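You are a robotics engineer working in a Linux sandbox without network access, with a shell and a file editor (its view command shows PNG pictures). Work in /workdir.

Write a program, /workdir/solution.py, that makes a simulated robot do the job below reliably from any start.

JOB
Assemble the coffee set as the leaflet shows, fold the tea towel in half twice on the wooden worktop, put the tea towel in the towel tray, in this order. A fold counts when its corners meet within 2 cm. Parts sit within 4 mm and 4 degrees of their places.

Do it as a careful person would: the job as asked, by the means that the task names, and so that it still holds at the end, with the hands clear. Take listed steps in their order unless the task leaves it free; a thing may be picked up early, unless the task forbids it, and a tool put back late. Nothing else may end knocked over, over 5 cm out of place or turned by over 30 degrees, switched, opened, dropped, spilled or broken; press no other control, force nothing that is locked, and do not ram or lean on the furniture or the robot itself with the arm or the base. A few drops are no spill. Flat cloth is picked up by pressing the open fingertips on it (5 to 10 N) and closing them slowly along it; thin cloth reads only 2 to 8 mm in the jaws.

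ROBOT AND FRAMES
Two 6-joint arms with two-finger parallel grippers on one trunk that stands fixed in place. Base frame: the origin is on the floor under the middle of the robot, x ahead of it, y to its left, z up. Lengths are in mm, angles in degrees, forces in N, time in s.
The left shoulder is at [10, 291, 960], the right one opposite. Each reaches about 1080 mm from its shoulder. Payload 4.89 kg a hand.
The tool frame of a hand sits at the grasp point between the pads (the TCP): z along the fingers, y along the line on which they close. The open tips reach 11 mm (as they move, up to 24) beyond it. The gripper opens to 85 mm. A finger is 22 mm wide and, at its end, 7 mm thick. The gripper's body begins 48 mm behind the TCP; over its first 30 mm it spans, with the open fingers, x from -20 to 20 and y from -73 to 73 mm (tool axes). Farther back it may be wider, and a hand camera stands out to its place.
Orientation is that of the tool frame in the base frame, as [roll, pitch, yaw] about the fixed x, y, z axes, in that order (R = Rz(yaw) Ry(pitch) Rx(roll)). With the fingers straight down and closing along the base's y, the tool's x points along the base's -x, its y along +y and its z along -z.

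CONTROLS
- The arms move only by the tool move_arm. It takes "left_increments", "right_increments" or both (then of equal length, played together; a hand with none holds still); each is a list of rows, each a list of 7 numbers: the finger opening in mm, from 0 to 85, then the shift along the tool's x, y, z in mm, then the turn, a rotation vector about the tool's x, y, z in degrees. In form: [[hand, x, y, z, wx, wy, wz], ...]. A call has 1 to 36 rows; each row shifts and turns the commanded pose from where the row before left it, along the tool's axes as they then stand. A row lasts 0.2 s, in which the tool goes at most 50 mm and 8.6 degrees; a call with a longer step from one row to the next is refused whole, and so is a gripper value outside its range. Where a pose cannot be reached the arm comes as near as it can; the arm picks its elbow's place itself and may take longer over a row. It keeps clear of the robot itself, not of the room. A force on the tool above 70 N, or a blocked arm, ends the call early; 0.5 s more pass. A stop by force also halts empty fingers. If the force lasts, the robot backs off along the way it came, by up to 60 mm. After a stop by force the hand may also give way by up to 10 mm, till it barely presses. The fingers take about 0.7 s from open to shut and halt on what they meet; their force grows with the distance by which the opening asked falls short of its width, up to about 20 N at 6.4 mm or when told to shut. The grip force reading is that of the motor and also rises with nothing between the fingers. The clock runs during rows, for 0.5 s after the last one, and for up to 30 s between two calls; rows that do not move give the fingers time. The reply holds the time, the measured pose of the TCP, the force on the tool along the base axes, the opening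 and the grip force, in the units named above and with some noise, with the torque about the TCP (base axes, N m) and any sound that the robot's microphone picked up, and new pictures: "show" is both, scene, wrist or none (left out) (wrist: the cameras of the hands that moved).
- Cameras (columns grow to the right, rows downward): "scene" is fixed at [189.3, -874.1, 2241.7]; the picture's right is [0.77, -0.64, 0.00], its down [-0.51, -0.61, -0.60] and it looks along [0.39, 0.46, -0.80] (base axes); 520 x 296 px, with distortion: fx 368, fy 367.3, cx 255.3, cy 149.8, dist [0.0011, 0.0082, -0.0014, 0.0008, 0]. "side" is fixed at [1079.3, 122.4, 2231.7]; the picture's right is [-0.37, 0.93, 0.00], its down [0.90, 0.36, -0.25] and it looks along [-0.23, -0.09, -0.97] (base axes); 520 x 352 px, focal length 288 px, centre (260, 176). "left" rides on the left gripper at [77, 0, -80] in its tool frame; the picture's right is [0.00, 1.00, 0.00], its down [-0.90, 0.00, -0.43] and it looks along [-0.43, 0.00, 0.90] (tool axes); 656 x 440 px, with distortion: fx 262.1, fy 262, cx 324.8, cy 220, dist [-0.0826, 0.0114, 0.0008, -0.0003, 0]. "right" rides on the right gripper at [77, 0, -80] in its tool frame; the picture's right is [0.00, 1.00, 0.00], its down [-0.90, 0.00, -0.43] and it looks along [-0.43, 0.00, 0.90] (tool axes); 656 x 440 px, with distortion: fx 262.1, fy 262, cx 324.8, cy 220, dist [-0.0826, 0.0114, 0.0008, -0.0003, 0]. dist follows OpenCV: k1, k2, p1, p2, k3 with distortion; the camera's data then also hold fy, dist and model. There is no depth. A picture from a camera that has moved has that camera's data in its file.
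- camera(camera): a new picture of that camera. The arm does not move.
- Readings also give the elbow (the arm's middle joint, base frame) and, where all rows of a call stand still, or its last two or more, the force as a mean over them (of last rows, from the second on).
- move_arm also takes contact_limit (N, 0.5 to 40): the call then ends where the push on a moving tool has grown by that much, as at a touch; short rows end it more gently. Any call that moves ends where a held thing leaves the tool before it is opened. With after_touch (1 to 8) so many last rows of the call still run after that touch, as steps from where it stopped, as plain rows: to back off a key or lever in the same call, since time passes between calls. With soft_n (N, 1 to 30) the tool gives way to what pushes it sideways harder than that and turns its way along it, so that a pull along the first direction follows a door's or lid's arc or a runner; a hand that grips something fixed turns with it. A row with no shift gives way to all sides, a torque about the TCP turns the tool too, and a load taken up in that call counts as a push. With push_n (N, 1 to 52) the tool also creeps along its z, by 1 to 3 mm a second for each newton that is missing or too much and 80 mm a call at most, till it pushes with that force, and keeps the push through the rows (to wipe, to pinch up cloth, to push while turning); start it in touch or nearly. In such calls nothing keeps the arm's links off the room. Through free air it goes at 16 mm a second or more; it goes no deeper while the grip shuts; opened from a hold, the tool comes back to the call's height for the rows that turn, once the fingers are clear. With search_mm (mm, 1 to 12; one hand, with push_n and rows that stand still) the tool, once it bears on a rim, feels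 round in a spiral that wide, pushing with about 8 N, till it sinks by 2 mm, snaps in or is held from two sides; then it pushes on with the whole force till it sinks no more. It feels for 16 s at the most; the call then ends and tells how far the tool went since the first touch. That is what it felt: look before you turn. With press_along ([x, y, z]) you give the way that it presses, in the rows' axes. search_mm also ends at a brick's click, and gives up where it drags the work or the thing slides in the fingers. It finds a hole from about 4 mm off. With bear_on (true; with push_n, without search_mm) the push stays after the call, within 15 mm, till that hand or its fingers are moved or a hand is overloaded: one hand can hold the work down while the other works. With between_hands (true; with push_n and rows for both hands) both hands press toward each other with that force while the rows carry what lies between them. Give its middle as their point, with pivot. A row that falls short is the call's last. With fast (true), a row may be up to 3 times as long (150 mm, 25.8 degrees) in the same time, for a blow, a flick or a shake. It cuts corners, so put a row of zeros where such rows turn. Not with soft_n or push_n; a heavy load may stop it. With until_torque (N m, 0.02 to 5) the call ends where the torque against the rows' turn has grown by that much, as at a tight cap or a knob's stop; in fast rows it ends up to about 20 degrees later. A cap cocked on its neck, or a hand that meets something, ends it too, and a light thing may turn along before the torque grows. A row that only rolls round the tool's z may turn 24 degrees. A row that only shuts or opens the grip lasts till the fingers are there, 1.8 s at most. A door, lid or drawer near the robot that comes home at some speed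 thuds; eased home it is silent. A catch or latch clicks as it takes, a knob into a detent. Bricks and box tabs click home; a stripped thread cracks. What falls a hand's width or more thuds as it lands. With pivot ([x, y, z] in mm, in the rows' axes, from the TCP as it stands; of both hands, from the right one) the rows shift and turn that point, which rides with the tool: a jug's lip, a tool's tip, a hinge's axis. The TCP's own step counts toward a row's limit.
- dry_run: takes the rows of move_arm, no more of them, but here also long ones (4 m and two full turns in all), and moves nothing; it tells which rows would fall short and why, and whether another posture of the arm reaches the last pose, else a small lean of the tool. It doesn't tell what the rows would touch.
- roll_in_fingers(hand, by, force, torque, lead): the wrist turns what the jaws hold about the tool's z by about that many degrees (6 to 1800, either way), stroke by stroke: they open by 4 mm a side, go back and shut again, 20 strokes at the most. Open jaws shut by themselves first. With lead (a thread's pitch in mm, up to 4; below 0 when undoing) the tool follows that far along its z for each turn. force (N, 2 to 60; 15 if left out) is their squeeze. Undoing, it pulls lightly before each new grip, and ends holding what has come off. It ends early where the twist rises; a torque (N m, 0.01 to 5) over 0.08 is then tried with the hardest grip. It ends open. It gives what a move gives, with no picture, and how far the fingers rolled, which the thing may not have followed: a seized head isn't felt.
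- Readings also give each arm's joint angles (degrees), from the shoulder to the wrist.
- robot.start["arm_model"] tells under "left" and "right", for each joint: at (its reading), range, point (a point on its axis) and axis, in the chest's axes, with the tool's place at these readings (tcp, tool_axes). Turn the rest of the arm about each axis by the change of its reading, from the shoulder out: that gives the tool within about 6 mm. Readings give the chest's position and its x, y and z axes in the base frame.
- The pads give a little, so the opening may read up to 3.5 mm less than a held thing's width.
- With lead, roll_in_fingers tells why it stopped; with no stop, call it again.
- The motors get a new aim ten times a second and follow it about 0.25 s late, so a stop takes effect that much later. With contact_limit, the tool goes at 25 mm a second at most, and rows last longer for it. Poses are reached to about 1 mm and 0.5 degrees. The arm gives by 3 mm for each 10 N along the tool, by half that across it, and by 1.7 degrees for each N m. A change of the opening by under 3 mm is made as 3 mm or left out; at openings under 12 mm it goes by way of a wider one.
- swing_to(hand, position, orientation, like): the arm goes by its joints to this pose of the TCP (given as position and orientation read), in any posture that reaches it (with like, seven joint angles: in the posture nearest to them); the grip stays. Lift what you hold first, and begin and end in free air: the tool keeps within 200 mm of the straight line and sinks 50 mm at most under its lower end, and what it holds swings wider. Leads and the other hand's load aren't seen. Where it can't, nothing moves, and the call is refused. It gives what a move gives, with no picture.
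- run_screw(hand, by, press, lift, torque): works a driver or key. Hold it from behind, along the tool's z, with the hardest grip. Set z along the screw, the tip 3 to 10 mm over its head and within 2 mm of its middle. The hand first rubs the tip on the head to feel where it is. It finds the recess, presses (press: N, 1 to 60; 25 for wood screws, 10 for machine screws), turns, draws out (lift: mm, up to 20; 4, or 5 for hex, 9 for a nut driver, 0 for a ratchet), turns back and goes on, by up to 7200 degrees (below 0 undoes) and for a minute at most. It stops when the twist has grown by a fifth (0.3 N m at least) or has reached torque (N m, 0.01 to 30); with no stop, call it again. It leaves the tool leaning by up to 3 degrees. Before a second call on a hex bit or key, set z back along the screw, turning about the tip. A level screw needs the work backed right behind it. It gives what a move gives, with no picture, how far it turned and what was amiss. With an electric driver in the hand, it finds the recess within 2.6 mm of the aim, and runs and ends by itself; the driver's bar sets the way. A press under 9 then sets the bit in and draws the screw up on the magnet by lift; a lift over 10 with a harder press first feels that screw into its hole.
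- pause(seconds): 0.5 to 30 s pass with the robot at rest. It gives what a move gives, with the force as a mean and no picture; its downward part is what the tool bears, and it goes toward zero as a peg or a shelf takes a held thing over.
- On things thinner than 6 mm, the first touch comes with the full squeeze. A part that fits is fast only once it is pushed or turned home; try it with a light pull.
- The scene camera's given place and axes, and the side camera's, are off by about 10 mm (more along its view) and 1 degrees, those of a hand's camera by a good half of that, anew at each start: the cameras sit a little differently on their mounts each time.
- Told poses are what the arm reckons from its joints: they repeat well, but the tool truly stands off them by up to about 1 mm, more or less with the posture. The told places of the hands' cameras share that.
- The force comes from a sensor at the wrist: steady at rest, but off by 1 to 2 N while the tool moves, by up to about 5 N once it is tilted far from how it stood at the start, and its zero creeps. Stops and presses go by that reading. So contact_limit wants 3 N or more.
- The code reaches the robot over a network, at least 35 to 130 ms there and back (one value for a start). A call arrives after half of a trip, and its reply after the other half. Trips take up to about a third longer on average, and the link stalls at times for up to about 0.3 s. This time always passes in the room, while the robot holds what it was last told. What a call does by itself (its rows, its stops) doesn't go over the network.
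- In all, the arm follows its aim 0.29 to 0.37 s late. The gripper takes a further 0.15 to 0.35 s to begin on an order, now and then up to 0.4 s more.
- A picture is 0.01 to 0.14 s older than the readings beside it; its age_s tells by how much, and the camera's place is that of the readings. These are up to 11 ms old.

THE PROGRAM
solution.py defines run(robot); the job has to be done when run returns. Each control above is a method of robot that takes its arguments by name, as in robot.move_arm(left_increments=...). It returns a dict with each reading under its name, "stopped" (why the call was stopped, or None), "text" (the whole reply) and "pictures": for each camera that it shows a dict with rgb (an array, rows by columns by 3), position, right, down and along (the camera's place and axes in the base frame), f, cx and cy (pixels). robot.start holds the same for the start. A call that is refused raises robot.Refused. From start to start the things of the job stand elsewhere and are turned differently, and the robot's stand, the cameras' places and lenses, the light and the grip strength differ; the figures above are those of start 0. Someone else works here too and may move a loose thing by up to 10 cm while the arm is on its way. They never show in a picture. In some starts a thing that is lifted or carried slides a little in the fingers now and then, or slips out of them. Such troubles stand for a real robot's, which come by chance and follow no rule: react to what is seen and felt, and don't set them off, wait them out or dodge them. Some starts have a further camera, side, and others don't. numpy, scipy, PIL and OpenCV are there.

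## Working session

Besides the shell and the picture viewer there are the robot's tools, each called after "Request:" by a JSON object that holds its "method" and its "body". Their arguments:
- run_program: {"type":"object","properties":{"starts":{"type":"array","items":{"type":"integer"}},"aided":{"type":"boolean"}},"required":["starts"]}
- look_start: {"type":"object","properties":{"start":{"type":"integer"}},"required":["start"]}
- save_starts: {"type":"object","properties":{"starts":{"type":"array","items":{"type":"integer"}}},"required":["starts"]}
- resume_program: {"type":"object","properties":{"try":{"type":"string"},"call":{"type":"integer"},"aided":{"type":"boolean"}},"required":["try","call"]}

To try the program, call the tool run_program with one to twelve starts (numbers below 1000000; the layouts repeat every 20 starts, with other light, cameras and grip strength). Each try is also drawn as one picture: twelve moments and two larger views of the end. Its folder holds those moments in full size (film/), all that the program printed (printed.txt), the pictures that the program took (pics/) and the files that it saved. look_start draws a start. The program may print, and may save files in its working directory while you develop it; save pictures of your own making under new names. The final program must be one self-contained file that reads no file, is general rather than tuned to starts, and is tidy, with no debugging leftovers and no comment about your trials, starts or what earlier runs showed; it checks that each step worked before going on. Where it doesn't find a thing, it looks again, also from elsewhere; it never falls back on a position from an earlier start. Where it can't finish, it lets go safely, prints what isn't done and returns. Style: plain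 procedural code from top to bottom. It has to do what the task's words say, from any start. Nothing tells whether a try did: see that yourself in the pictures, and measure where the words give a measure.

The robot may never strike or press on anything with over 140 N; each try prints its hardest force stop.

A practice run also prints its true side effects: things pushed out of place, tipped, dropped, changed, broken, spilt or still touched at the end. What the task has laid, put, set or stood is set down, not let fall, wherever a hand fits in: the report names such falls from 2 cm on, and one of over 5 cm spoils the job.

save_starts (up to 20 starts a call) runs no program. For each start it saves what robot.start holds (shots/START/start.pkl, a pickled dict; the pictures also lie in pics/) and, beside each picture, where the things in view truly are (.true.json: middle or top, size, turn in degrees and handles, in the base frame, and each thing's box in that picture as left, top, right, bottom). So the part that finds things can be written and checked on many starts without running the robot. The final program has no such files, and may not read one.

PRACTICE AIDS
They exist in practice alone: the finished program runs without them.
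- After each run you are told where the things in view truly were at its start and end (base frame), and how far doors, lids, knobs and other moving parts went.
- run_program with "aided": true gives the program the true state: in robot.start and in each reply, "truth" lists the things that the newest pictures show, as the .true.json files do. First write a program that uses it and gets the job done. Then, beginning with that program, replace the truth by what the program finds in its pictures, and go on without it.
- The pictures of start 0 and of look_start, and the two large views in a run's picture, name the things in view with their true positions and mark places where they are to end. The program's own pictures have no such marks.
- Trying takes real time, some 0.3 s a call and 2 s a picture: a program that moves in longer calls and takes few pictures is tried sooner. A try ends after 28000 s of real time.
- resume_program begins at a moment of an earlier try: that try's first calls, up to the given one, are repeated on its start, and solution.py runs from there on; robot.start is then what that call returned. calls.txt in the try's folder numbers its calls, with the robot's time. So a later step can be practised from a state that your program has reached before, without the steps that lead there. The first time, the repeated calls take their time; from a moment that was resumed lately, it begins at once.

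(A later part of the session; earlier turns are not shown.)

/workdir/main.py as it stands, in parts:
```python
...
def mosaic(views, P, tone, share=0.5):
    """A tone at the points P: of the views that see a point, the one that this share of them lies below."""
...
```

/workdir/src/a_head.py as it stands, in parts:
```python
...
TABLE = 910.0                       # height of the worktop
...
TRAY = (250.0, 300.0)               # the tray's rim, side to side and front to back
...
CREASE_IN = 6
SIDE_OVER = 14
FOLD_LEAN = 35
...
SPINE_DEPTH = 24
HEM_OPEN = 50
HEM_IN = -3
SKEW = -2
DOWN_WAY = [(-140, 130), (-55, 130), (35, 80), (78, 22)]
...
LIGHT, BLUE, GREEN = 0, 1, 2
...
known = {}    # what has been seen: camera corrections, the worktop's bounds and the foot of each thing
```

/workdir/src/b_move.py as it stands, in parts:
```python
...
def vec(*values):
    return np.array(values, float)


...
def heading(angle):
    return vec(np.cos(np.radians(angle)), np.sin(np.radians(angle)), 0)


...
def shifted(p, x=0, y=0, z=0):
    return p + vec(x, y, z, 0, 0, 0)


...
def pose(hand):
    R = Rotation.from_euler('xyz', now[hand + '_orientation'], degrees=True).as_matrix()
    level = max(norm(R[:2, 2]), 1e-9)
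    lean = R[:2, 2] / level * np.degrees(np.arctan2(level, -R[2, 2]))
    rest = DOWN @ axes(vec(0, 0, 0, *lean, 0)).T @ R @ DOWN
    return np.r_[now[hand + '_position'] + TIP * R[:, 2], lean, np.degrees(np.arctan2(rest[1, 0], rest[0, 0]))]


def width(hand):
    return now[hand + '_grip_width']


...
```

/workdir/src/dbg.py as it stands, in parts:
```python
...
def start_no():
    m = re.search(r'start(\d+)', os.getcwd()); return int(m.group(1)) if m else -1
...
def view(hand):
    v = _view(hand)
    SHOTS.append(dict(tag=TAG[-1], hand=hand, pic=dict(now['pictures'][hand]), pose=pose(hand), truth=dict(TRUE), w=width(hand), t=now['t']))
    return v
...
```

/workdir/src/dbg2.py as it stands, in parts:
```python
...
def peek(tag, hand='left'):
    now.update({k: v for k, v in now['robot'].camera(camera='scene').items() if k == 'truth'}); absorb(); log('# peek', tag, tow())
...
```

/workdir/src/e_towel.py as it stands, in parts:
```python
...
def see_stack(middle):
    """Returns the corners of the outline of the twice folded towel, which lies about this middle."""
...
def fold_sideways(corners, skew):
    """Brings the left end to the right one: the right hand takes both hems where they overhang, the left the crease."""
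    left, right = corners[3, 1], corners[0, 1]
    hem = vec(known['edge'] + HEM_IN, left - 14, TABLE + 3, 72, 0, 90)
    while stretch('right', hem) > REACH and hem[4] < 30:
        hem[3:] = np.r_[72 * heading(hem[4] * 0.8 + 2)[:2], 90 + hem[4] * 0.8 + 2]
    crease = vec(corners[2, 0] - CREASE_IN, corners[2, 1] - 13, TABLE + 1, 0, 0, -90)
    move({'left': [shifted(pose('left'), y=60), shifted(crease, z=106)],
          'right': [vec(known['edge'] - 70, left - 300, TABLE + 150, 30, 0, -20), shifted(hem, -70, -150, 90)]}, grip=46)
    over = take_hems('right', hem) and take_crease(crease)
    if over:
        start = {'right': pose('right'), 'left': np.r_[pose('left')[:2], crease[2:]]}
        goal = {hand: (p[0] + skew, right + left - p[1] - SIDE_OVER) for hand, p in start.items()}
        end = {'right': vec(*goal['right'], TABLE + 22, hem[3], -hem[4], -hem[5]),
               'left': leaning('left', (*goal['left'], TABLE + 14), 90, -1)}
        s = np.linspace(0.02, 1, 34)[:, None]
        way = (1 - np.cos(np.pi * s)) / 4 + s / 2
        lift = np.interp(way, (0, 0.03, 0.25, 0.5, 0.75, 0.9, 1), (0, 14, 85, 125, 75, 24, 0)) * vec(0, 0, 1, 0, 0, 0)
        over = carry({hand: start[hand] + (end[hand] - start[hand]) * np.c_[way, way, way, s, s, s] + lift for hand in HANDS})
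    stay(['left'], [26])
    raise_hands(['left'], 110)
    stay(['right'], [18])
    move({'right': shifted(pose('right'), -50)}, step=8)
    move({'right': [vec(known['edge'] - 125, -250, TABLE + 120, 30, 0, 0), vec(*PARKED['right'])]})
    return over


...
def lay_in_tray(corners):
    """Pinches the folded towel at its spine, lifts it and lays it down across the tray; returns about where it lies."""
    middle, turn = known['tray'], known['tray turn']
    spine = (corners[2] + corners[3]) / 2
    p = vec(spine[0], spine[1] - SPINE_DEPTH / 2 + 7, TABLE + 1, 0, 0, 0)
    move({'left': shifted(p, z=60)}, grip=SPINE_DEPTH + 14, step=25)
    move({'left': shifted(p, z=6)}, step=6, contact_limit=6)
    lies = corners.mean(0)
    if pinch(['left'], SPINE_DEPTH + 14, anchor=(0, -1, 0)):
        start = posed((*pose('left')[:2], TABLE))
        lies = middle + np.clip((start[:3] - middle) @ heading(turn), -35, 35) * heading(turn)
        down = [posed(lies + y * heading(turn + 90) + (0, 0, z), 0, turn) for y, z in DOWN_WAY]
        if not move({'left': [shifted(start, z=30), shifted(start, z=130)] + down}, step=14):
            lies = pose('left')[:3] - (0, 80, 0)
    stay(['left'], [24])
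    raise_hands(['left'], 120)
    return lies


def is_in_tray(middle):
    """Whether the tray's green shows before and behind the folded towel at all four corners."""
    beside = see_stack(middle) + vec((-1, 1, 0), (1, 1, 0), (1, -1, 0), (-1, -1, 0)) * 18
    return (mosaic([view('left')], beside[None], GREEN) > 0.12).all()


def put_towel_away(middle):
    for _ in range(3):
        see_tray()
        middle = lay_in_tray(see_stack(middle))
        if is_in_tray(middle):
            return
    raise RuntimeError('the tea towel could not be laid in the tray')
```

View /workdir/tmp/m.png

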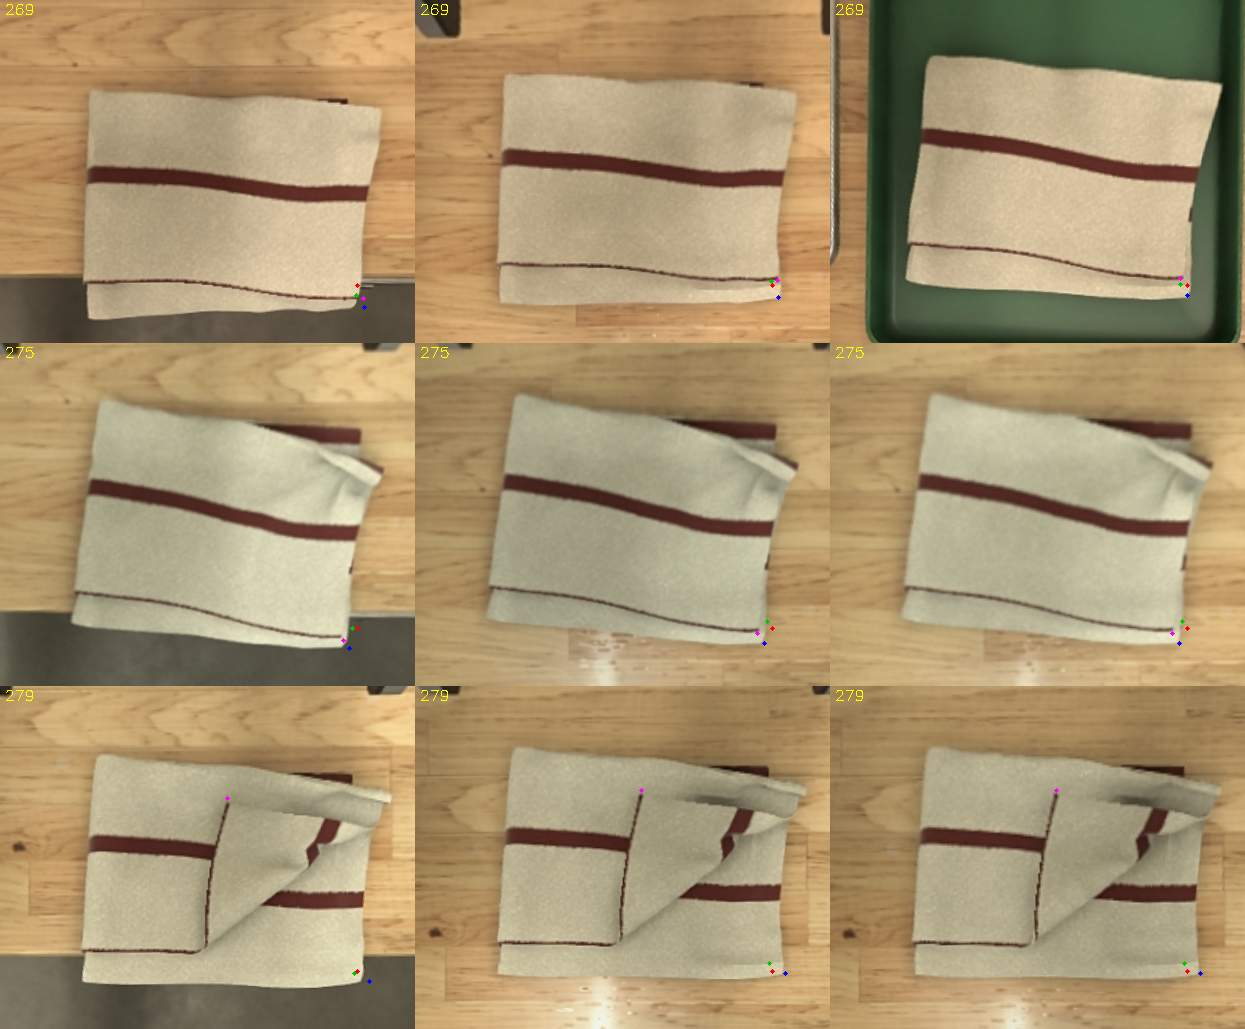

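```bash
cd /workdir; grep -h find_tray runs/027_start{0,2,6}/log.txt | cut -c1-100; python3 - <<'E'
def sub(f,a,b,n=1):
    s=open('/workdir/src/'+f).read(); assert s.count(a)>=1,(f,a); open('/workdir/src/'+f,'w').write(s.replace(a,b))
sub('e_towel.py',"TABLE + 3, 72, 0, 90)","TABLE + 3, PITCH, 0, 90)")
sub('e_towel.py',"np.r_[72 * heading","np.r_[PITCH * heading")
sub('a_head.py',"SKEW = -2","SKEW = 4\nPITCH = 88\nCARRY = 130")
sub('a_head.py',"SIDE_OVER = 14","SIDE_OVER = 11")
sub('a_head.py',"HEM_IN = -3","HEM_IN = -2")
sub('e_towel.py',"shifted(start, z=130)]","shifted(start, z=CARRY)]")
s=open('/workdir/src/e_towel.py').read()
a=s.index("def is_in_tray"); b=s.index("def put_towel_away")
s=s[:a]+'''def is_in_tray(middle):
    """Whether the folded towel lies within the rim, with the tray's green showing before and behind it."""
    corners, turn = see_stack(middle), known['tray turn']
    within = np.abs((corners - known['tray']) @ np.c_[heading(turn + 90), heading(turn)]) < vec(*TRAY) / 2 + 8
    beside = np.linspace(corners[:2], corners[:1:-1], 12) + vec((-18, 0, 0), (18, 0, 0))
    return within.all() and (mosaic([view('left')], beside, GREEN) > 0.1).mean() > 0.6


'''+s[b:]
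open('/workdir/src/e_towel.py','w').write(s)
E
cat > tmp/var.py <<'E'

def assemble(): pass
V = start_no()//20 % 4
PITCH, OVERHANG = [(88, 29), (100, 29), (88, 33), (100, 33)][V]
if V == 1: DOWN_WAY = [(-140, 130), (-40, 130), (45, 95), (70, 55), (72, 22)]
if V == 2: SPINE_DEPTH = 30
if V == 3: CARRY = 165; DOWN_WAY = [(-140, 165), (-50, 165), (25, 135), (66, 80), (78, 22)]
_move = move
def move(ways, grip=None, step=40, rest=0, **o):
    if step == 14 and len(ways['left']) > 4:
        peek('pinched %s' % pose('left')[:3])
        w = ways['left']
        for part in [w[:2], w[2:4]] + [[k] for k in w[4:]]:
            r = _move({'left': part}, grip, step, rest, **o); peek('at %s w %.1f' % (pose('left')[:3] - (0, known['tray'][1], TABLE), width('left')))
        return r
    return _move(ways, grip, step, rest, **o)
E
./mk.sh src/dbg.py src/dbg2.py tmp/var.py
```

```text
  18.4 # find_tray -> [[822.1 460.9 910. ],-1.43] cpu 0.1 
  18.5 # find_tray -> [[801.7 401.9 910. ],1.27] cpu 0.1 
  17.9 # find_tray -> [[762.1 459.5 910. ],-1.61] cpu 0.1 
982 main.py
```

Request:
{"method": "run_program", "body": {"starts": [320,322,326,340,342,346,360,362,366,380,382,386], "aided": true}}

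```text
start 320: the program ran to its end; ended at 177 s after 59 calls; force stops 0; side effects: none; picture: runs/030_start320/film.png
truly, at the start (base frame, mm): serving board middle [790.0, -372.0, 916.0], turned -84.0 degrees; tasting glass middle [705.0, -215.0, 945.0], turned 51.0 degrees; filter saucer middle [912.0, -424.0, 919.0], turned -157.0 degrees; filter chamber middle [664.0, -522.0, 936.0], turned 176.0 degrees; filter press middle [765.0, -549.0, 930.0], turned -149.0 degrees; filter lid middle [666.0, -414.0, 923.0], turned 2.0 degrees; milk pot middle [814.0, -162.0, 932.0], turned -63.0 degrees; tea towel middle [883.0, 91.0, 911.0], its own corners [[720.0, -110.0, 911.0], [1021.0, -120.0, 911.0], [1039.0, 283.0, 911.0], [738.0, 292.0, 911.0]], 100% lying open; wooden worktop top [890.0, -9.0, 910.0], turned -90.0 degrees; towel tray top [823.0, 460.0, 914.0], turned -91.0 degrees
truly, at the end (base frame, mm): serving board middle [790.0, -372.0, 916.0], turned -84.0 degrees; tasting glass middle [705.0, -215.0, 945.0], turned 51.0 degrees; filter saucer middle [912.0, -424.0, 919.0], turned -157.0 degrees; filter chamber middle [664.0, -522.0, 936.0], turned 176.0 degrees; filter press middle [765.0, -549.0, 930.0], turned -149.0 degrees; filter lid middle [666.0, -414.0, 923.0], turned 2.0 degrees; milk pot middle [814.0, -162.0, 932.0], turned -63.0 degrees; tea towel middle [789.0, 460.0, 918.0], its own corners [[711.0, 363.0, 915.0], [711.0, 364.0, 924.0], [714.0, 362.0, 923.0], [720.0, 373.0, 927.0]], 26% lying open; wooden worktop top [890.0, -9.0, 910.0], turned -90.0 degrees; towel tray top [823.0, 460.0, 914.0], turned -91.0 degrees
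truly, parts that move: top sink unit drawer slides from 0 (shut) to 475 (open) mm: 0 at the start, 0 to 0 on the way, 0 at the end; second sink unit drawer slides from 0 (shut) to 475 (open) mm: 0 at the start, 0 to 0 on the way, 0 at the end; third sink unit drawer slides from 0 (shut) to 475 (open) mm: 0 at the start, 0 to 0 on the way, 0 at the end; tap lever turns from 0 (shut) to 40 (open) degrees: 0 at the start, 0 to 0 on the way, 0 at the end; tap spout turns from 0 (shut) to 60 (open) degrees: 0 at the start, 0 to 0 on the way, 0 at the end

start 322: the program ran to its end; ended at 172 s after 58 calls; force stops 0; side effects: none; picture: runs/030_start322/film.png
truly, at the start (base frame, mm): serving board middle [737.0, -395.0, 916.0], turned -85.0 degrees; tasting glass middle [905.0, -456.0, 945.0], turned 89.0 degrees; filter saucer middle [837.0, -570.0, 919.0], turned -160.0 degrees; filter chamber middle [891.0, -311.0, 936.0], turned -90.0 degrees; filter press middle [638.0, -535.0, 930.0], turned -180.0 degrees; filter lid middle [624.0, -246.0, 923.0], turned 11.0 degrees; milk pot middle [862.0, -215.0, 932.0], turned -155.0 degrees; tea towel middle [817.0, 44.0, 911.0], its own corners [[659.0, -161.0, 911.0], [961.0, -163.0, 911.0], [968.0, 240.0, 911.0], [667.0, 241.0, 911.0]], 100% lying open; wooden worktop top [890.0, -59.0, 910.0], turned -90.0 degrees; towel tray top [803.0, 401.0, 914.0], turned -89.0 degrees
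truly, at the end (base frame, mm): serving board middle [737.0, -395.0, 916.0], turned -85.0 degrees; tasting glass middle [905.0, -456.0, 945.0], turned 89.0 degrees; filter saucer middle [837.0, -570.0, 919.0], turned -160.0 degrees; filter chamber middle [891.0, -311.0, 936.0], turned -90.0 degrees; filter press middle [638.0, -535.0, 930.0], turned -180.0 degrees; filter lid middle [624.0, -246.0, 923.0], turned 11.0 degrees; milk pot middle [862.0, -215.0, 932.0], turned -155.0 degrees; tea towel middle [780.0, 391.0, 918.0], its own corners [[709.0, 287.0, 915.0], [711.0, 289.0, 926.0], [715.0, 288.0, 924.0], [712.0, 304.0, 929.0]], 26% lying open; wooden worktop top [890.0, -59.0, 910.0], turned -90.0 degrees; towel tray top [803.0, 401.0, 914.0], turned -89.0 degrees; towel tray middle [803.0, 401.0, 925.0], turned -89.0 degrees
truly, parts that move: top sink unit drawer slides from 0 (shut) to 475 (open) mm: 0 at the start, 0 to 0 on the way, 0 at the end; tap spout turns from 0 (shut) to 60 (open) degrees: 0 at the start, 0 to 0 on the way, 0 at the end; second sink unit drawer slides from 0 (shut) to 475 (open) mm: 0 at the start, 0 to 0 on the way, 0 at the end; third sink unit drawer slides from 0 (shut) to 475 (open) mm: 0 at the start, 0 to 0 on the way, 0 at the end

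start 326: the program ran to its end; ended at 171 s after 60 calls; force stops 0; side effects: none; picture: runs/030_start326/film.png
truly, at the start (base frame, mm): serving board middle [795.0, -364.0, 916.0], turned -99.0 degrees; tasting glass middle [906.0, -289.0, 945.0], turned -164.0 degrees; filter saucer middle [816.0, -512.0, 919.0], turned 9.0 degrees; filter chamber middle [808.0, -159.0, 936.0], turned 131.0 degrees; filter press middle [692.0, -501.0, 931.0], turned 27.0 degrees; filter lid middle [898.0, -374.0, 923.0], turned -174.0 degrees; milk pot middle [658.0, -427.0, 932.0], turned -5.0 degrees; tea towel middle [870.0, 101.0, 911.0], its own corners [[712.0, -104.0, 911.0], [1013.0, -107.0, 911.0], [1022.0, 296.0, 911.0], [721.0, 298.0, 911.0]], 100% lying open; wooden worktop top [890.0, -9.0, 910.0], turned -90.0 degrees; towel tray top [762.0, 459.0, 914.0], turned -91.0 degrees
truly, at the end (base frame, mm): serving board middle [795.0, -364.0, 916.0], turned -99.0 degrees; tasting glass middle [906.0, -289.0, 945.0], turned -164.0 degrees; filter saucer middle [816.0, -512.0, 919.0], turned 9.0 degrees; filter chamber middle [808.0, -159.0, 936.0], turned 131.0 degrees; filter press middle [692.0, -501.0, 931.0], turned 27.0 degrees; filter lid middle [898.0, -374.0, 923.0], turned -174.0 degrees; milk pot middle [658.0, -427.0, 932.0], turned -5.0 degrees; tea towel middle [727.0, 463.0, 918.0], its own corners [[655.0, 367.0, 915.0], [651.0, 372.0, 924.0], [647.0, 367.0, 926.0], [650.0, 375.0, 930.0]], 27% lying open; wooden worktop top [890.0, -9.0, 910.0], turned -90.0 degrees; towel tray top [762.0, 459.0, 914.0], turned -91.0 degrees; towel tray middle [762.0, 459.0, 925.0], turned -91.0 degrees
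truly, parts that move: top sink unit drawer slides from 0 (shut) to 475 (open) mm: 0 at the start, 0 to 0 on the way, 0 at the end; second sink unit drawer slides from 0 (shut) to 475 (open) mm: 0 at the start, 0 to 0 on the way, 0 at the end; third sink unit drawer slides from 0 (shut) to 475 (open) mm: 0 at the start, 0 to 0 on the way, 0 at the end

start 340: the program ran to its end; ended at 184 s after 62 calls; force stops 0; side effects: none; picture: runs/030_start340/film.png
truly, at the start (base frame, mm): serving board middle [790.0, -372.0, 916.0], turned -84.0 degrees; tasting glass middle [705.0, -215.0, 945.0], turned 51.0 degrees; filter saucer middle [912.0, -424.0, 919.0], turned -157.0 degrees; filter chamber middle [664.0, -522.0, 936.0], turned 176.0 degrees; filter press middle [765.0, -549.0, 930.0], turned -149.0 degrees; filter lid middle [666.0, -414.0, 923.0], turned 2.0 degrees; milk pot middle [814.0, -162.0, 932.0], turned -63.0 degrees; tea towel middle [883.0, 91.0, 911.0], its own corners [[720.0, -110.0, 911.0], [1021.0, -120.0, 911.0], [1039.0, 283.0, 911.0], [738.0, 292.0, 911.0]], 100% lying open; wooden worktop top [890.0, -9.0, 910.0], turned -90.0 degrees; towel tray top [823.0, 460.0, 914.0], turned -91.0 degrees
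truly, at the end (base frame, mm): serving board middle [790.0, -372.0, 916.0], turned -84.0 degrees; tasting glass middle [705.0, -215.0, 945.0], turned 51.0 degrees; filter saucer middle [912.0, -424.0, 919.0], turned -157.0 degrees; filter chamber middle [664.0, -522.0, 936.0], turned 176.0 degrees; filter press middle [765.0, -549.0, 930.0], turned -149.0 degrees; filter lid middle [666.0, -414.0, 923.0], turned 2.0 degrees; milk pot middle [814.0, -162.0, 932.0], turned -63.0 degrees; tea towel middle [810.0, 477.0, 920.0], its own corners [[743.0, 378.0, 915.0], [741.0, 389.0, 925.0], [746.0, 369.0, 915.0], [740.0, 382.0, 927.0]], 26% lying open; wooden worktop top [890.0, -9.0, 910.0], turned -90.0 degrees; towel tray top [823.0, 460.0, 914.0], turned -91.0 degrees
truly, parts that move: top sink unit drawer slides from 0 (shut) to 475 (open) mm: 0 at the start, 0 to 0 on the way, 0 at the end; second sink unit drawer slides from 0 (shut) to 475 (open) mm: 0 at the start, 0 to 0 on the way, 0 at the end; third sink unit drawer slides from 0 (shut) to 475 (open) mm: 0 at the start, 0 to 0 on the way, 0 at the end; tap lever turns from 0 (shut) to 40 (open) degrees: 0 at the start, 0 to 0 on the way, 0 at the end; tap spout turns from 0 (shut) to 60 (open) degrees: 0 at the start, 0 to 0 on the way, 0 at the end

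start 342: the program ran to its end; ended at 170 s after 62 calls; force stops 0; side effects: none; picture: runs/030_start342/film.png
truly, at the start (base frame, mm): serving board middle [737.0, -395.0, 916.0], turned -85.0 degrees; tasting glass middle [905.0, -456.0, 945.0], turned 89.0 degrees; filter saucer middle [837.0, -570.0, 919.0], turned -160.0 degrees; filter chamber middle [891.0, -311.0, 936.0], turned -90.0 degrees; filter press middle [638.0, -535.0, 930.0], turned -180.0 degrees; filter lid middle [624.0, -246.0, 923.0], turned 11.0 degrees; milk pot middle [862.0, -215.0, 932.0], turned -155.0 degrees; tea towel middle [817.0, 44.0, 911.0], its own corners [[659.0, -161.0, 911.0], [961.0, -163.0, 911.0], [968.0, 240.0, 911.0], [667.0, 241.0, 911.0]], 100% lying open; wooden worktop top [890.0, -59.0, 910.0], turned -90.0 degrees; towel tray top [803.0, 401.0, 914.0], turned -89.0 degrees
truly, at the end (base frame, mm): serving board middle [737.0, -395.0, 916.0], turned -85.0 degrees; tasting glass middle [905.0, -456.0, 945.0], turned 89.0 degrees; filter saucer middle [837.0, -570.0, 919.0], turned -160.0 degrees; filter chamber middle [891.0, -311.0, 936.0], turned -90.0 degrees; filter press middle [638.0, -535.0, 930.0], turned -180.0 degrees; filter lid middle [624.0, -246.0, 923.0], turned 11.0 degrees; milk pot middle [862.0, -215.0, 932.0], turned -155.0 degrees; tea towel middle [780.0, 410.0, 918.0], its own corners [[711.0, 299.0, 915.0], [717.0, 303.0, 928.0], [708.0, 319.0, 928.0], [710.0, 331.0, 929.0]], 27% lying open; wooden worktop top [890.0, -59.0, 910.0], turned -90.0 degrees; towel tray top [803.0, 401.0, 914.0], turned -89.0 degrees; towel tray middle [803.0, 401.0, 925.0], turned -89.0 degrees
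truly, parts that move: top sink unit drawer slides from 0 (shut) to 475 (open) mm: 0 at the start, 0 to 0 on the way, 0 at the end; tap spout turns from 0 (shut) to 60 (open) degrees: 0 at the start, 0 to 0 on the way, 0 at the end; second sink unit drawer slides from 0 (shut) to 475 (open) mm: 0 at the start, 0 to 0 on the way, 0 at the end; third sink unit drawer slides from 0 (shut) to 475 (open) mm: 0 at the start, 0 to 0 on the way, 0 at the end

start 346: the program ran to its end; ended at 177 s after 63 calls; force stops 0; side effects: none; picture: runs/030_start346/film.png
truly, at the start (base frame, mm): serving board middle [795.0, -364.0, 916.0], turned -99.0 degrees; tasting glass middle [906.0, -289.0, 945.0], turned -164.0 degrees; filter saucer middle [816.0, -512.0, 919.0], turned 9.0 degrees; filter chamber middle [808.0, -159.0, 936.0], turned 131.0 degrees; filter press middle [692.0, -501.0, 931.0], turned 27.0 degrees; filter lid middle [898.0, -374.0, 923.0], turned -174.0 degrees; milk pot middle [658.0, -427.0, 932.0], turned -5.0 degrees; tea towel middle [870.0, 101.0, 911.0], its own corners [[712.0, -104.0, 911.0], [1013.0, -107.0, 911.0], [1022.0, 296.0, 911.0], [721.0, 298.0, 911.0]], 100% lying open; wooden worktop top [890.0, -9.0, 910.0], turned -90.0 degrees; towel tray top [762.0, 459.0, 914.0], turned -91.0 degrees
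truly, at the end (base frame, mm): serving board middle [795.0, -364.0, 916.0], turned -99.0 degrees; tasting glass middle [906.0, -289.0, 945.0], turned -164.0 degrees; filter saucer middle [816.0, -512.0, 919.0], turned 9.0 degrees; filter chamber middle [808.0, -159.0, 936.0], turned 131.0 degrees; filter press middle [692.0, -501.0, 931.0], turned 27.0 degrees; filter lid middle [898.0, -374.0, 923.0], turned -174.0 degrees; milk pot middle [658.0, -427.0, 932.0], turned -5.0 degrees; tea towel middle [730.0, 475.0, 918.0], its own corners [[658.0, 372.0, 915.0], [665.0, 375.0, 926.0], [662.0, 374.0, 928.0], [667.0, 382.0, 930.0]], 26% lying open; wooden worktop top [890.0, -9.0, 910.0], turned -90.0 degrees; towel tray top [762.0, 459.0, 914.0], turned -91.0 degrees; towel tray middle [762.0, 459.0, 925.0], turned -91.0 degrees
truly, parts that move: second sink unit drawer slides from 0 (shut) to 475 (open) mm: 0 at the start, 0 to 0 on the way, 0 at the end; top sink unit drawer slides from 0 (shut) to 475 (open) mm: 0 at the start, 0 to 0 on the way, 0 at the end; third sink unit drawer slides from 0 (shut) to 475 (open) mm: 0 at the start, 0 to 0 on the way, 0 at the end

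start 360: the program ran to its end; ended at 170 s after 59 calls; force stops 0; side effects: none; picture: runs/030_start360/film.png
truly, at the start (base frame, mm): serving board middle [790.0, -372.0, 916.0], turned -84.0 degrees; tasting glass middle [705.0, -215.0, 945.0], turned 51.0 degrees; filter saucer middle [912.0, -424.0, 919.0], turned -157.0 degrees; filter chamber middle [664.0, -522.0, 936.0], turned 176.0 degrees; filter press middle [765.0, -549.0, 930.0], turned -149.0 degrees; filter lid middle [666.0, -414.0, 923.0], turned 2.0 degrees; milk pot middle [814.0, -162.0, 932.0], turned -63.0 degrees; tea towel middle [883.0, 91.0, 911.0], its own corners [[720.0, -110.0, 911.0], [1021.0, -120.0, 911.0], [1039.0, 283.0, 911.0], [738.0, 292.0, 911.0]], 100% lying open; wooden worktop top [890.0, -9.0, 910.0], turned -90.0 degrees; towel tray top [823.0, 460.0, 914.0], turned -91.0 degrees
truly, at the end (base frame, mm): serving board middle [790.0, -372.0, 916.0], turned -84.0 degrees; tasting glass middle [705.0, -215.0, 945.0], turned 51.0 degrees; filter saucer middle [912.0, -424.0, 919.0], turned -157.0 degrees; filter chamber middle [664.0, -522.0, 936.0], turned 176.0 degrees; filter press middle [765.0, -549.0, 930.0], turned -149.0 degrees; filter lid middle [666.0, -414.0, 923.0], turned 2.0 degrees; milk pot middle [814.0, -162.0, 932.0], turned -63.0 degrees; tea towel middle [788.0, 455.0, 919.0], its own corners [[713.0, 354.0, 915.0], [723.0, 357.0, 927.0], [717.0, 356.0, 928.0], [721.0, 372.0, 932.0]], 26% lying open; wooden worktop top [890.0, -9.0, 910.0], turned -90.0 degrees; towel tray top [823.0, 460.0, 914.0], turned -91.0 degrees
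truly, parts that move: top sink unit drawer slides from 0 (shut) to 475 (open) mm: 0 at the start, 0 to 0 on the way, 0 at the end; second sink unit drawer slides from 0 (shut) to 475 (open) mm: 0 at the start, 0 to 0 on the way, 0 at the end; third sink unit drawer slides from 0 (shut) to 475 (open) mm: 0 at the start, 0 to 0 on the way, 0 at the end; tap lever turns from 0 (shut) to 40 (open) degrees: 0 at the start, 0 to 0 on the way, 0 at the end; tap spout turns from 0 (shut) to 60 (open) degrees: 0 at the start, 0 to 0 on the way, 0 at the end

start 362: the program ran to its end; ended at 181 s after 60 calls; force stops 0; side effects: none; picture: runs/030_start362/film.png
truly, at the start (base frame, mm): serving board middle [737.0, -395.0, 916.0], turned -85.0 degrees; tasting glass middle [905.0, -456.0, 945.0], turned 89.0 degrees; filter saucer middle [837.0, -570.0, 919.0], turned -160.0 degrees; filter chamber middle [891.0, -311.0, 936.0], turned -90.0 degrees; filter press middle [638.0, -535.0, 930.0], turned -180.0 degrees; filter lid middle [624.0, -246.0, 923.0], turned 11.0 degrees; milk pot middle [862.0, -215.0, 932.0], turned -155.0 degrees; tea towel middle [817.0, 44.0, 911.0], its own corners [[659.0, -161.0, 911.0], [961.0, -163.0, 911.0], [968.0, 240.0, 911.0], [667.0, 241.0, 911.0]], 100% lying open; wooden worktop top [890.0, -59.0, 910.0], turned -90.0 degrees; towel tray top [803.0, 401.0, 914.0], turned -89.0 degrees
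truly, at the end (base frame, mm): serving board middle [737.0, -395.0, 916.0], turned -85.0 degrees; tasting glass middle [905.0, -456.0, 945.0], turned 89.0 degrees; filter saucer middle [837.0, -570.0, 919.0], turned -160.0 degrees; filter chamber middle [891.0, -311.0, 936.0], turned -90.0 degrees; filter press middle [638.0, -535.0, 930.0], turned -180.0 degrees; filter lid middle [624.0, -246.0, 923.0], turned 11.0 degrees; milk pot middle [862.0, -215.0, 932.0], turned -155.0 degrees; tea towel middle [775.0, 408.0, 919.0], its own corners [[705.0, 300.0, 915.0], [706.0, 313.0, 926.0], [702.0, 314.0, 928.0], [704.0, 322.0, 931.0]], 26% lying open; wooden worktop top [890.0, -59.0, 910.0], turned -90.0 degrees; towel tray top [803.0, 401.0, 914.0], turned -89.0 degrees; towel tray middle [803.0, 401.0, 925.0], turned -89.0 degrees
truly, parts that move: tap spout turns from 0 (shut) to 60 (open) degrees: 0 at the start, 0 to 0 on the way, 0 at the end; top sink unit drawer slides from 0 (shut) to 475 (open) mm: 0 at the start, 0 to 0 on the way, 0 at the end; second sink unit drawer slides from 0 (shut) to 475 (open) mm: 0 at the start, 0 to 0 on the way, 0 at the end; third sink unit drawer slides from 0 (shut) to 475 (open) mm: 0 at the start, 0 to 0 on the way, 0 at the end

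start 366: the program ran to its end; ended at 172 s after 60 calls; force stops 0; side effects: none; picture: runs/030_start366/film.png
truly, at the start (base frame, mm): serving board middle [795.0, -364.0, 916.0], turned -99.0 degrees; tasting glass middle [906.0, -289.0, 945.0], turned -164.0 degrees; filter saucer middle [816.0, -512.0, 919.0], turned 9.0 degrees; filter chamber middle [808.0, -159.0, 936.0], turned 131.0 degrees; filter press middle [692.0, -501.0, 931.0], turned 27.0 degrees; filter lid middle [898.0, -374.0, 923.0], turned -174.0 degrees; milk pot middle [658.0, -427.0, 932.0], turned -5.0 degrees; tea towel middle [870.0, 101.0, 911.0], its own corners [[712.0, -104.0, 911.0], [1013.0, -107.0, 911.0], [1022.0, 296.0, 911.0], [721.0, 298.0, 911.0]], 100% lying open; wooden worktop top [890.0, -9.0, 910.0], turned -90.0 degrees; towel tray top [762.0, 459.0, 914.0], turned -91.0 degrees
truly, at the end (base frame, mm): serving board middle [795.0, -364.0, 916.0], turned -99.0 degrees; tasting glass middle [906.0, -289.0, 945.0], turned -164.0 degrees; filter saucer middle [816.0, -512.0, 919.0], turned 9.0 degrees; filter chamber middle [808.0, -159.0, 936.0], turned 131.0 degrees; filter press middle [692.0, -501.0, 931.0], turned 27.0 degrees; filter lid middle [898.0, -374.0, 923.0], turned -174.0 degrees; milk pot middle [658.0, -427.0, 932.0], turned -5.0 degrees; tea towel middle [737.0, 462.0, 919.0], its own corners [[663.0, 358.0, 915.0], [664.0, 373.0, 926.0], [657.0, 375.0, 927.0], [661.0, 381.0, 932.0]], 26% lying open; wooden worktop top [890.0, -9.0, 910.0], turned -90.0 degrees; towel tray top [762.0, 459.0, 914.0], turned -91.0 degrees; towel tray middle [762.0, 459.0, 925.0], turned -91.0 degrees
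truly, parts that move: top sink unit drawer slides from 0 (shut) to 475 (open) mm: 0 at the start, 0 to 0 on the way, 0 at the end; second sink unit drawer slides from 0 (shut) to 475 (open) mm: 0 at the start, 0 to 0 on the way, 0 at the end; third sink unit drawer slides from 0 (shut) to 475 (open) mm: 0 at the start, 0 to 0 on the way, 0 at the end

start 380: the program ran to its end; ended at 170 s after 61 calls; force stops 0; side effects: none; picture: runs/030_start380/film.png
truly, at the start (base frame, mm): serving board middle [790.0, -372.0, 916.0], turned -84.0 degrees; tasting glass middle [705.0, -215.0, 945.0], turned 51.0 degrees; filter saucer middle [912.0, -424.0, 919.0], turned -157.0 degrees; filter chamber middle [664.0, -522.0, 936.0], turned 176.0 degrees; filter press middle [765.0, -549.0, 930.0], turned -149.0 degrees; filter lid middle [666.0, -414.0, 923.0], turned 2.0 degrees; milk pot middle [814.0, -162.0, 932.0], turned -63.0 degrees; tea towel middle [883.0, 91.0, 911.0], its own corners [[720.0, -110.0, 911.0], [1021.0, -120.0, 911.0], [1039.0, 283.0, 911.0], [738.0, 292.0, 911.0]], 100% lying open; wooden worktop top [890.0, -9.0, 910.0], turned -90.0 degrees; towel tray top [823.0, 460.0, 914.0], turned -91.0 degrees
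truly, at the end (base frame, mm): serving board middle [790.0, -372.0, 916.0], turned -84.0 degrees; tasting glass middle [705.0, -215.0, 945.0], turned 51.0 degrees; filter saucer middle [912.0, -424.0, 919.0], turned -157.0 degrees; filter chamber middle [664.0, -522.0, 936.0], turned 176.0 degrees; filter press middle [765.0, -549.0, 930.0], turned -149.0 degrees; filter lid middle [666.0, -414.0, 923.0], turned 2.0 degrees; milk pot middle [814.0, -162.0, 932.0], turned -63.0 degrees; tea towel middle [791.0, 489.0, 919.0], its own corners [[717.0, 395.0, 915.0], [729.0, 395.0, 927.0], [716.0, 392.0, 927.0], [717.0, 402.0, 936.0]], 26% lying open; wooden worktop top [890.0, -9.0, 910.0], turned -90.0 degrees; towel tray top [823.0, 460.0, 914.0], turned -91.0 degrees
truly, parts that move: top sink unit drawer slides from 0 (shut) to 475 (open) mm: 0 at the start, 0 to 0 on the way, 0 at the end; second sink unit drawer slides from 0 (shut) to 475 (open) mm: 0 at the start, 0 to 0 on the way, 0 at the end; third sink unit drawer slides from 0 (shut) to 475 (open) mm: 0 at the start, 0 to 0 on the way, 0 at the end; tap lever turns from 0 (shut) to 40 (open) degrees: 0 at the start, 0 to 0 on the way, 0 at the end; tap spout turns from 0 (shut) to 60 (open) degrees: 0 at the start, 0 to 0 on the way, 0 at the end

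start 382: the program ran to its end; ended at 171 s after 62 calls; force stops 0; side effects: none; picture: runs/030_start382/film.png
truly, at the start (base frame, mm): serving board middle [737.0, -395.0, 916.0], turned -85.0 degrees; tasting glass middle [905.0, -456.0, 945.0], turned 89.0 degrees; filter saucer middle [837.0, -570.0, 919.0], turned -160.0 degrees; filter chamber middle [891.0, -311.0, 936.0], turned -90.0 degrees; filter press middle [638.0, -535.0, 930.0], turned -180.0 degrees; filter lid middle [624.0, -246.0, 923.0], turned 11.0 degrees; milk pot middle [862.0, -215.0, 932.0], turned -155.0 degrees; tea towel middle [817.0, 44.0, 911.0], its own corners [[659.0, -161.0, 911.0], [961.0, -163.0, 911.0], [968.0, 240.0, 911.0], [667.0, 241.0, 911.0]], 100% lying open; wooden worktop top [890.0, -59.0, 910.0], turned -90.0 degrees; towel tray top [803.0, 401.0, 914.0], turned -89.0 degrees
truly, at the end (base frame, mm): serving board middle [737.0, -395.0, 916.0], turned -85.0 degrees; tasting glass middle [905.0, -456.0, 945.0], turned 89.0 degrees; filter saucer middle [837.0, -570.0, 919.0], turned -160.0 degrees; filter chamber middle [891.0, -311.0, 936.0], turned -90.0 degrees; filter press middle [638.0, -535.0, 930.0], turned -180.0 degrees; filter lid middle [624.0, -246.0, 923.0], turned 11.0 degrees; milk pot middle [862.0, -215.0, 932.0], turned -155.0 degrees; tea towel middle [792.0, 426.0, 919.0], its own corners [[709.0, 322.0, 915.0], [718.0, 328.0, 927.0], [721.0, 338.0, 919.0], [718.0, 353.0, 924.0]], 26% lying open; wooden worktop top [890.0, -59.0, 910.0], turned -90.0 degrees; towel tray top [803.0, 401.0, 914.0], turned -89.0 degrees; towel tray middle [803.0, 401.0, 925.0], turned -89.0 degrees
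truly, parts that move: top sink unit drawer slides from 0 (shut) to 475 (open) mm: 0 at the start, 0 to 0 on the way, 0 at the end; tap spout turns from 0 (shut) to 60 (open) degrees: 0 at the start, 0 to 0 on the way, 0 at the end; second sink unit drawer slides from 0 (shut) to 475 (open) mm: 0 at the start, 0 to 0 on the way, 0 at the end; third sink unit drawer slides from 0 (shut) to 475 (open) mm: 0 at the start, 0 to 0 on the way, 0 at the end

start 386: the program ran to its end; ended at 175 s after 62 calls; force stops 0; side effects: none; picture: runs/030_start386/film.png
truly, at the start (base frame, mm): serving board middle [795.0, -364.0, 916.0], turned -99.0 degrees; tasting glass middle [906.0, -289.0, 945.0], turned -164.0 degrees; filter saucer middle [816.0, -512.0, 919.0], turned 9.0 degrees; filter chamber middle [808.0, -159.0, 936.0], turned 131.0 degrees; filter press middle [692.0, -501.0, 931.0], turned 27.0 degrees; filter lid middle [898.0, -374.0, 923.0], turned -174.0 degrees; milk pot middle [658.0, -427.0, 932.0], turned -5.0 degrees; tea towel middle [870.0, 101.0, 911.0], its own corners [[712.0, -104.0, 911.0], [1013.0, -107.0, 911.0], [1022.0, 296.0, 911.0], [721.0, 298.0, 911.0]], 100% lying open; wooden worktop top [890.0, -9.0, 910.0], turned -90.0 degrees; towel tray top [762.0, 459.0, 914.0], turned -91.0 degrees
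truly, at the end (base frame, mm): serving board middle [795.0, -364.0, 916.0], turned -99.0 degrees; tasting glass middle [906.0, -289.0, 945.0], turned -164.0 degrees; filter saucer middle [816.0, -512.0, 919.0], turned 9.0 degrees; filter chamber middle [808.0, -159.0, 936.0], turned 131.0 degrees; filter press middle [692.0, -501.0, 931.0], turned 27.0 degrees; filter lid middle [898.0, -374.0, 923.0], turned -174.0 degrees; milk pot middle [658.0, -427.0, 932.0], turned -5.0 degrees; tea towel middle [741.0, 490.0, 920.0], its own corners [[660.0, 393.0, 915.0], [665.0, 395.0, 928.0], [654.0, 412.0, 927.0], [660.0, 419.0, 932.0]], 25% lying open; wooden worktop top [890.0, -9.0, 910.0], turned -90.0 degrees; towel tray top [762.0, 459.0, 914.0], turned -91.0 degrees; towel tray middle [762.0, 459.0, 925.0], turned -91.0 degrees
truly, parts that move: top sink unit drawer slides from 0 (shut) to 475 (open) mm: 0 at the start, 0 to 0 on the way, 0 at the end; second sink unit drawer slides from 0 (shut) to 475 (open) mm: 0 at the start, 0 to 0 on the way, 0 at the end; third sink unit drawer slides from 0 (shut) to 475 (open) mm: 0 at the start, 0 to 0 on the way, 0 at the end
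```

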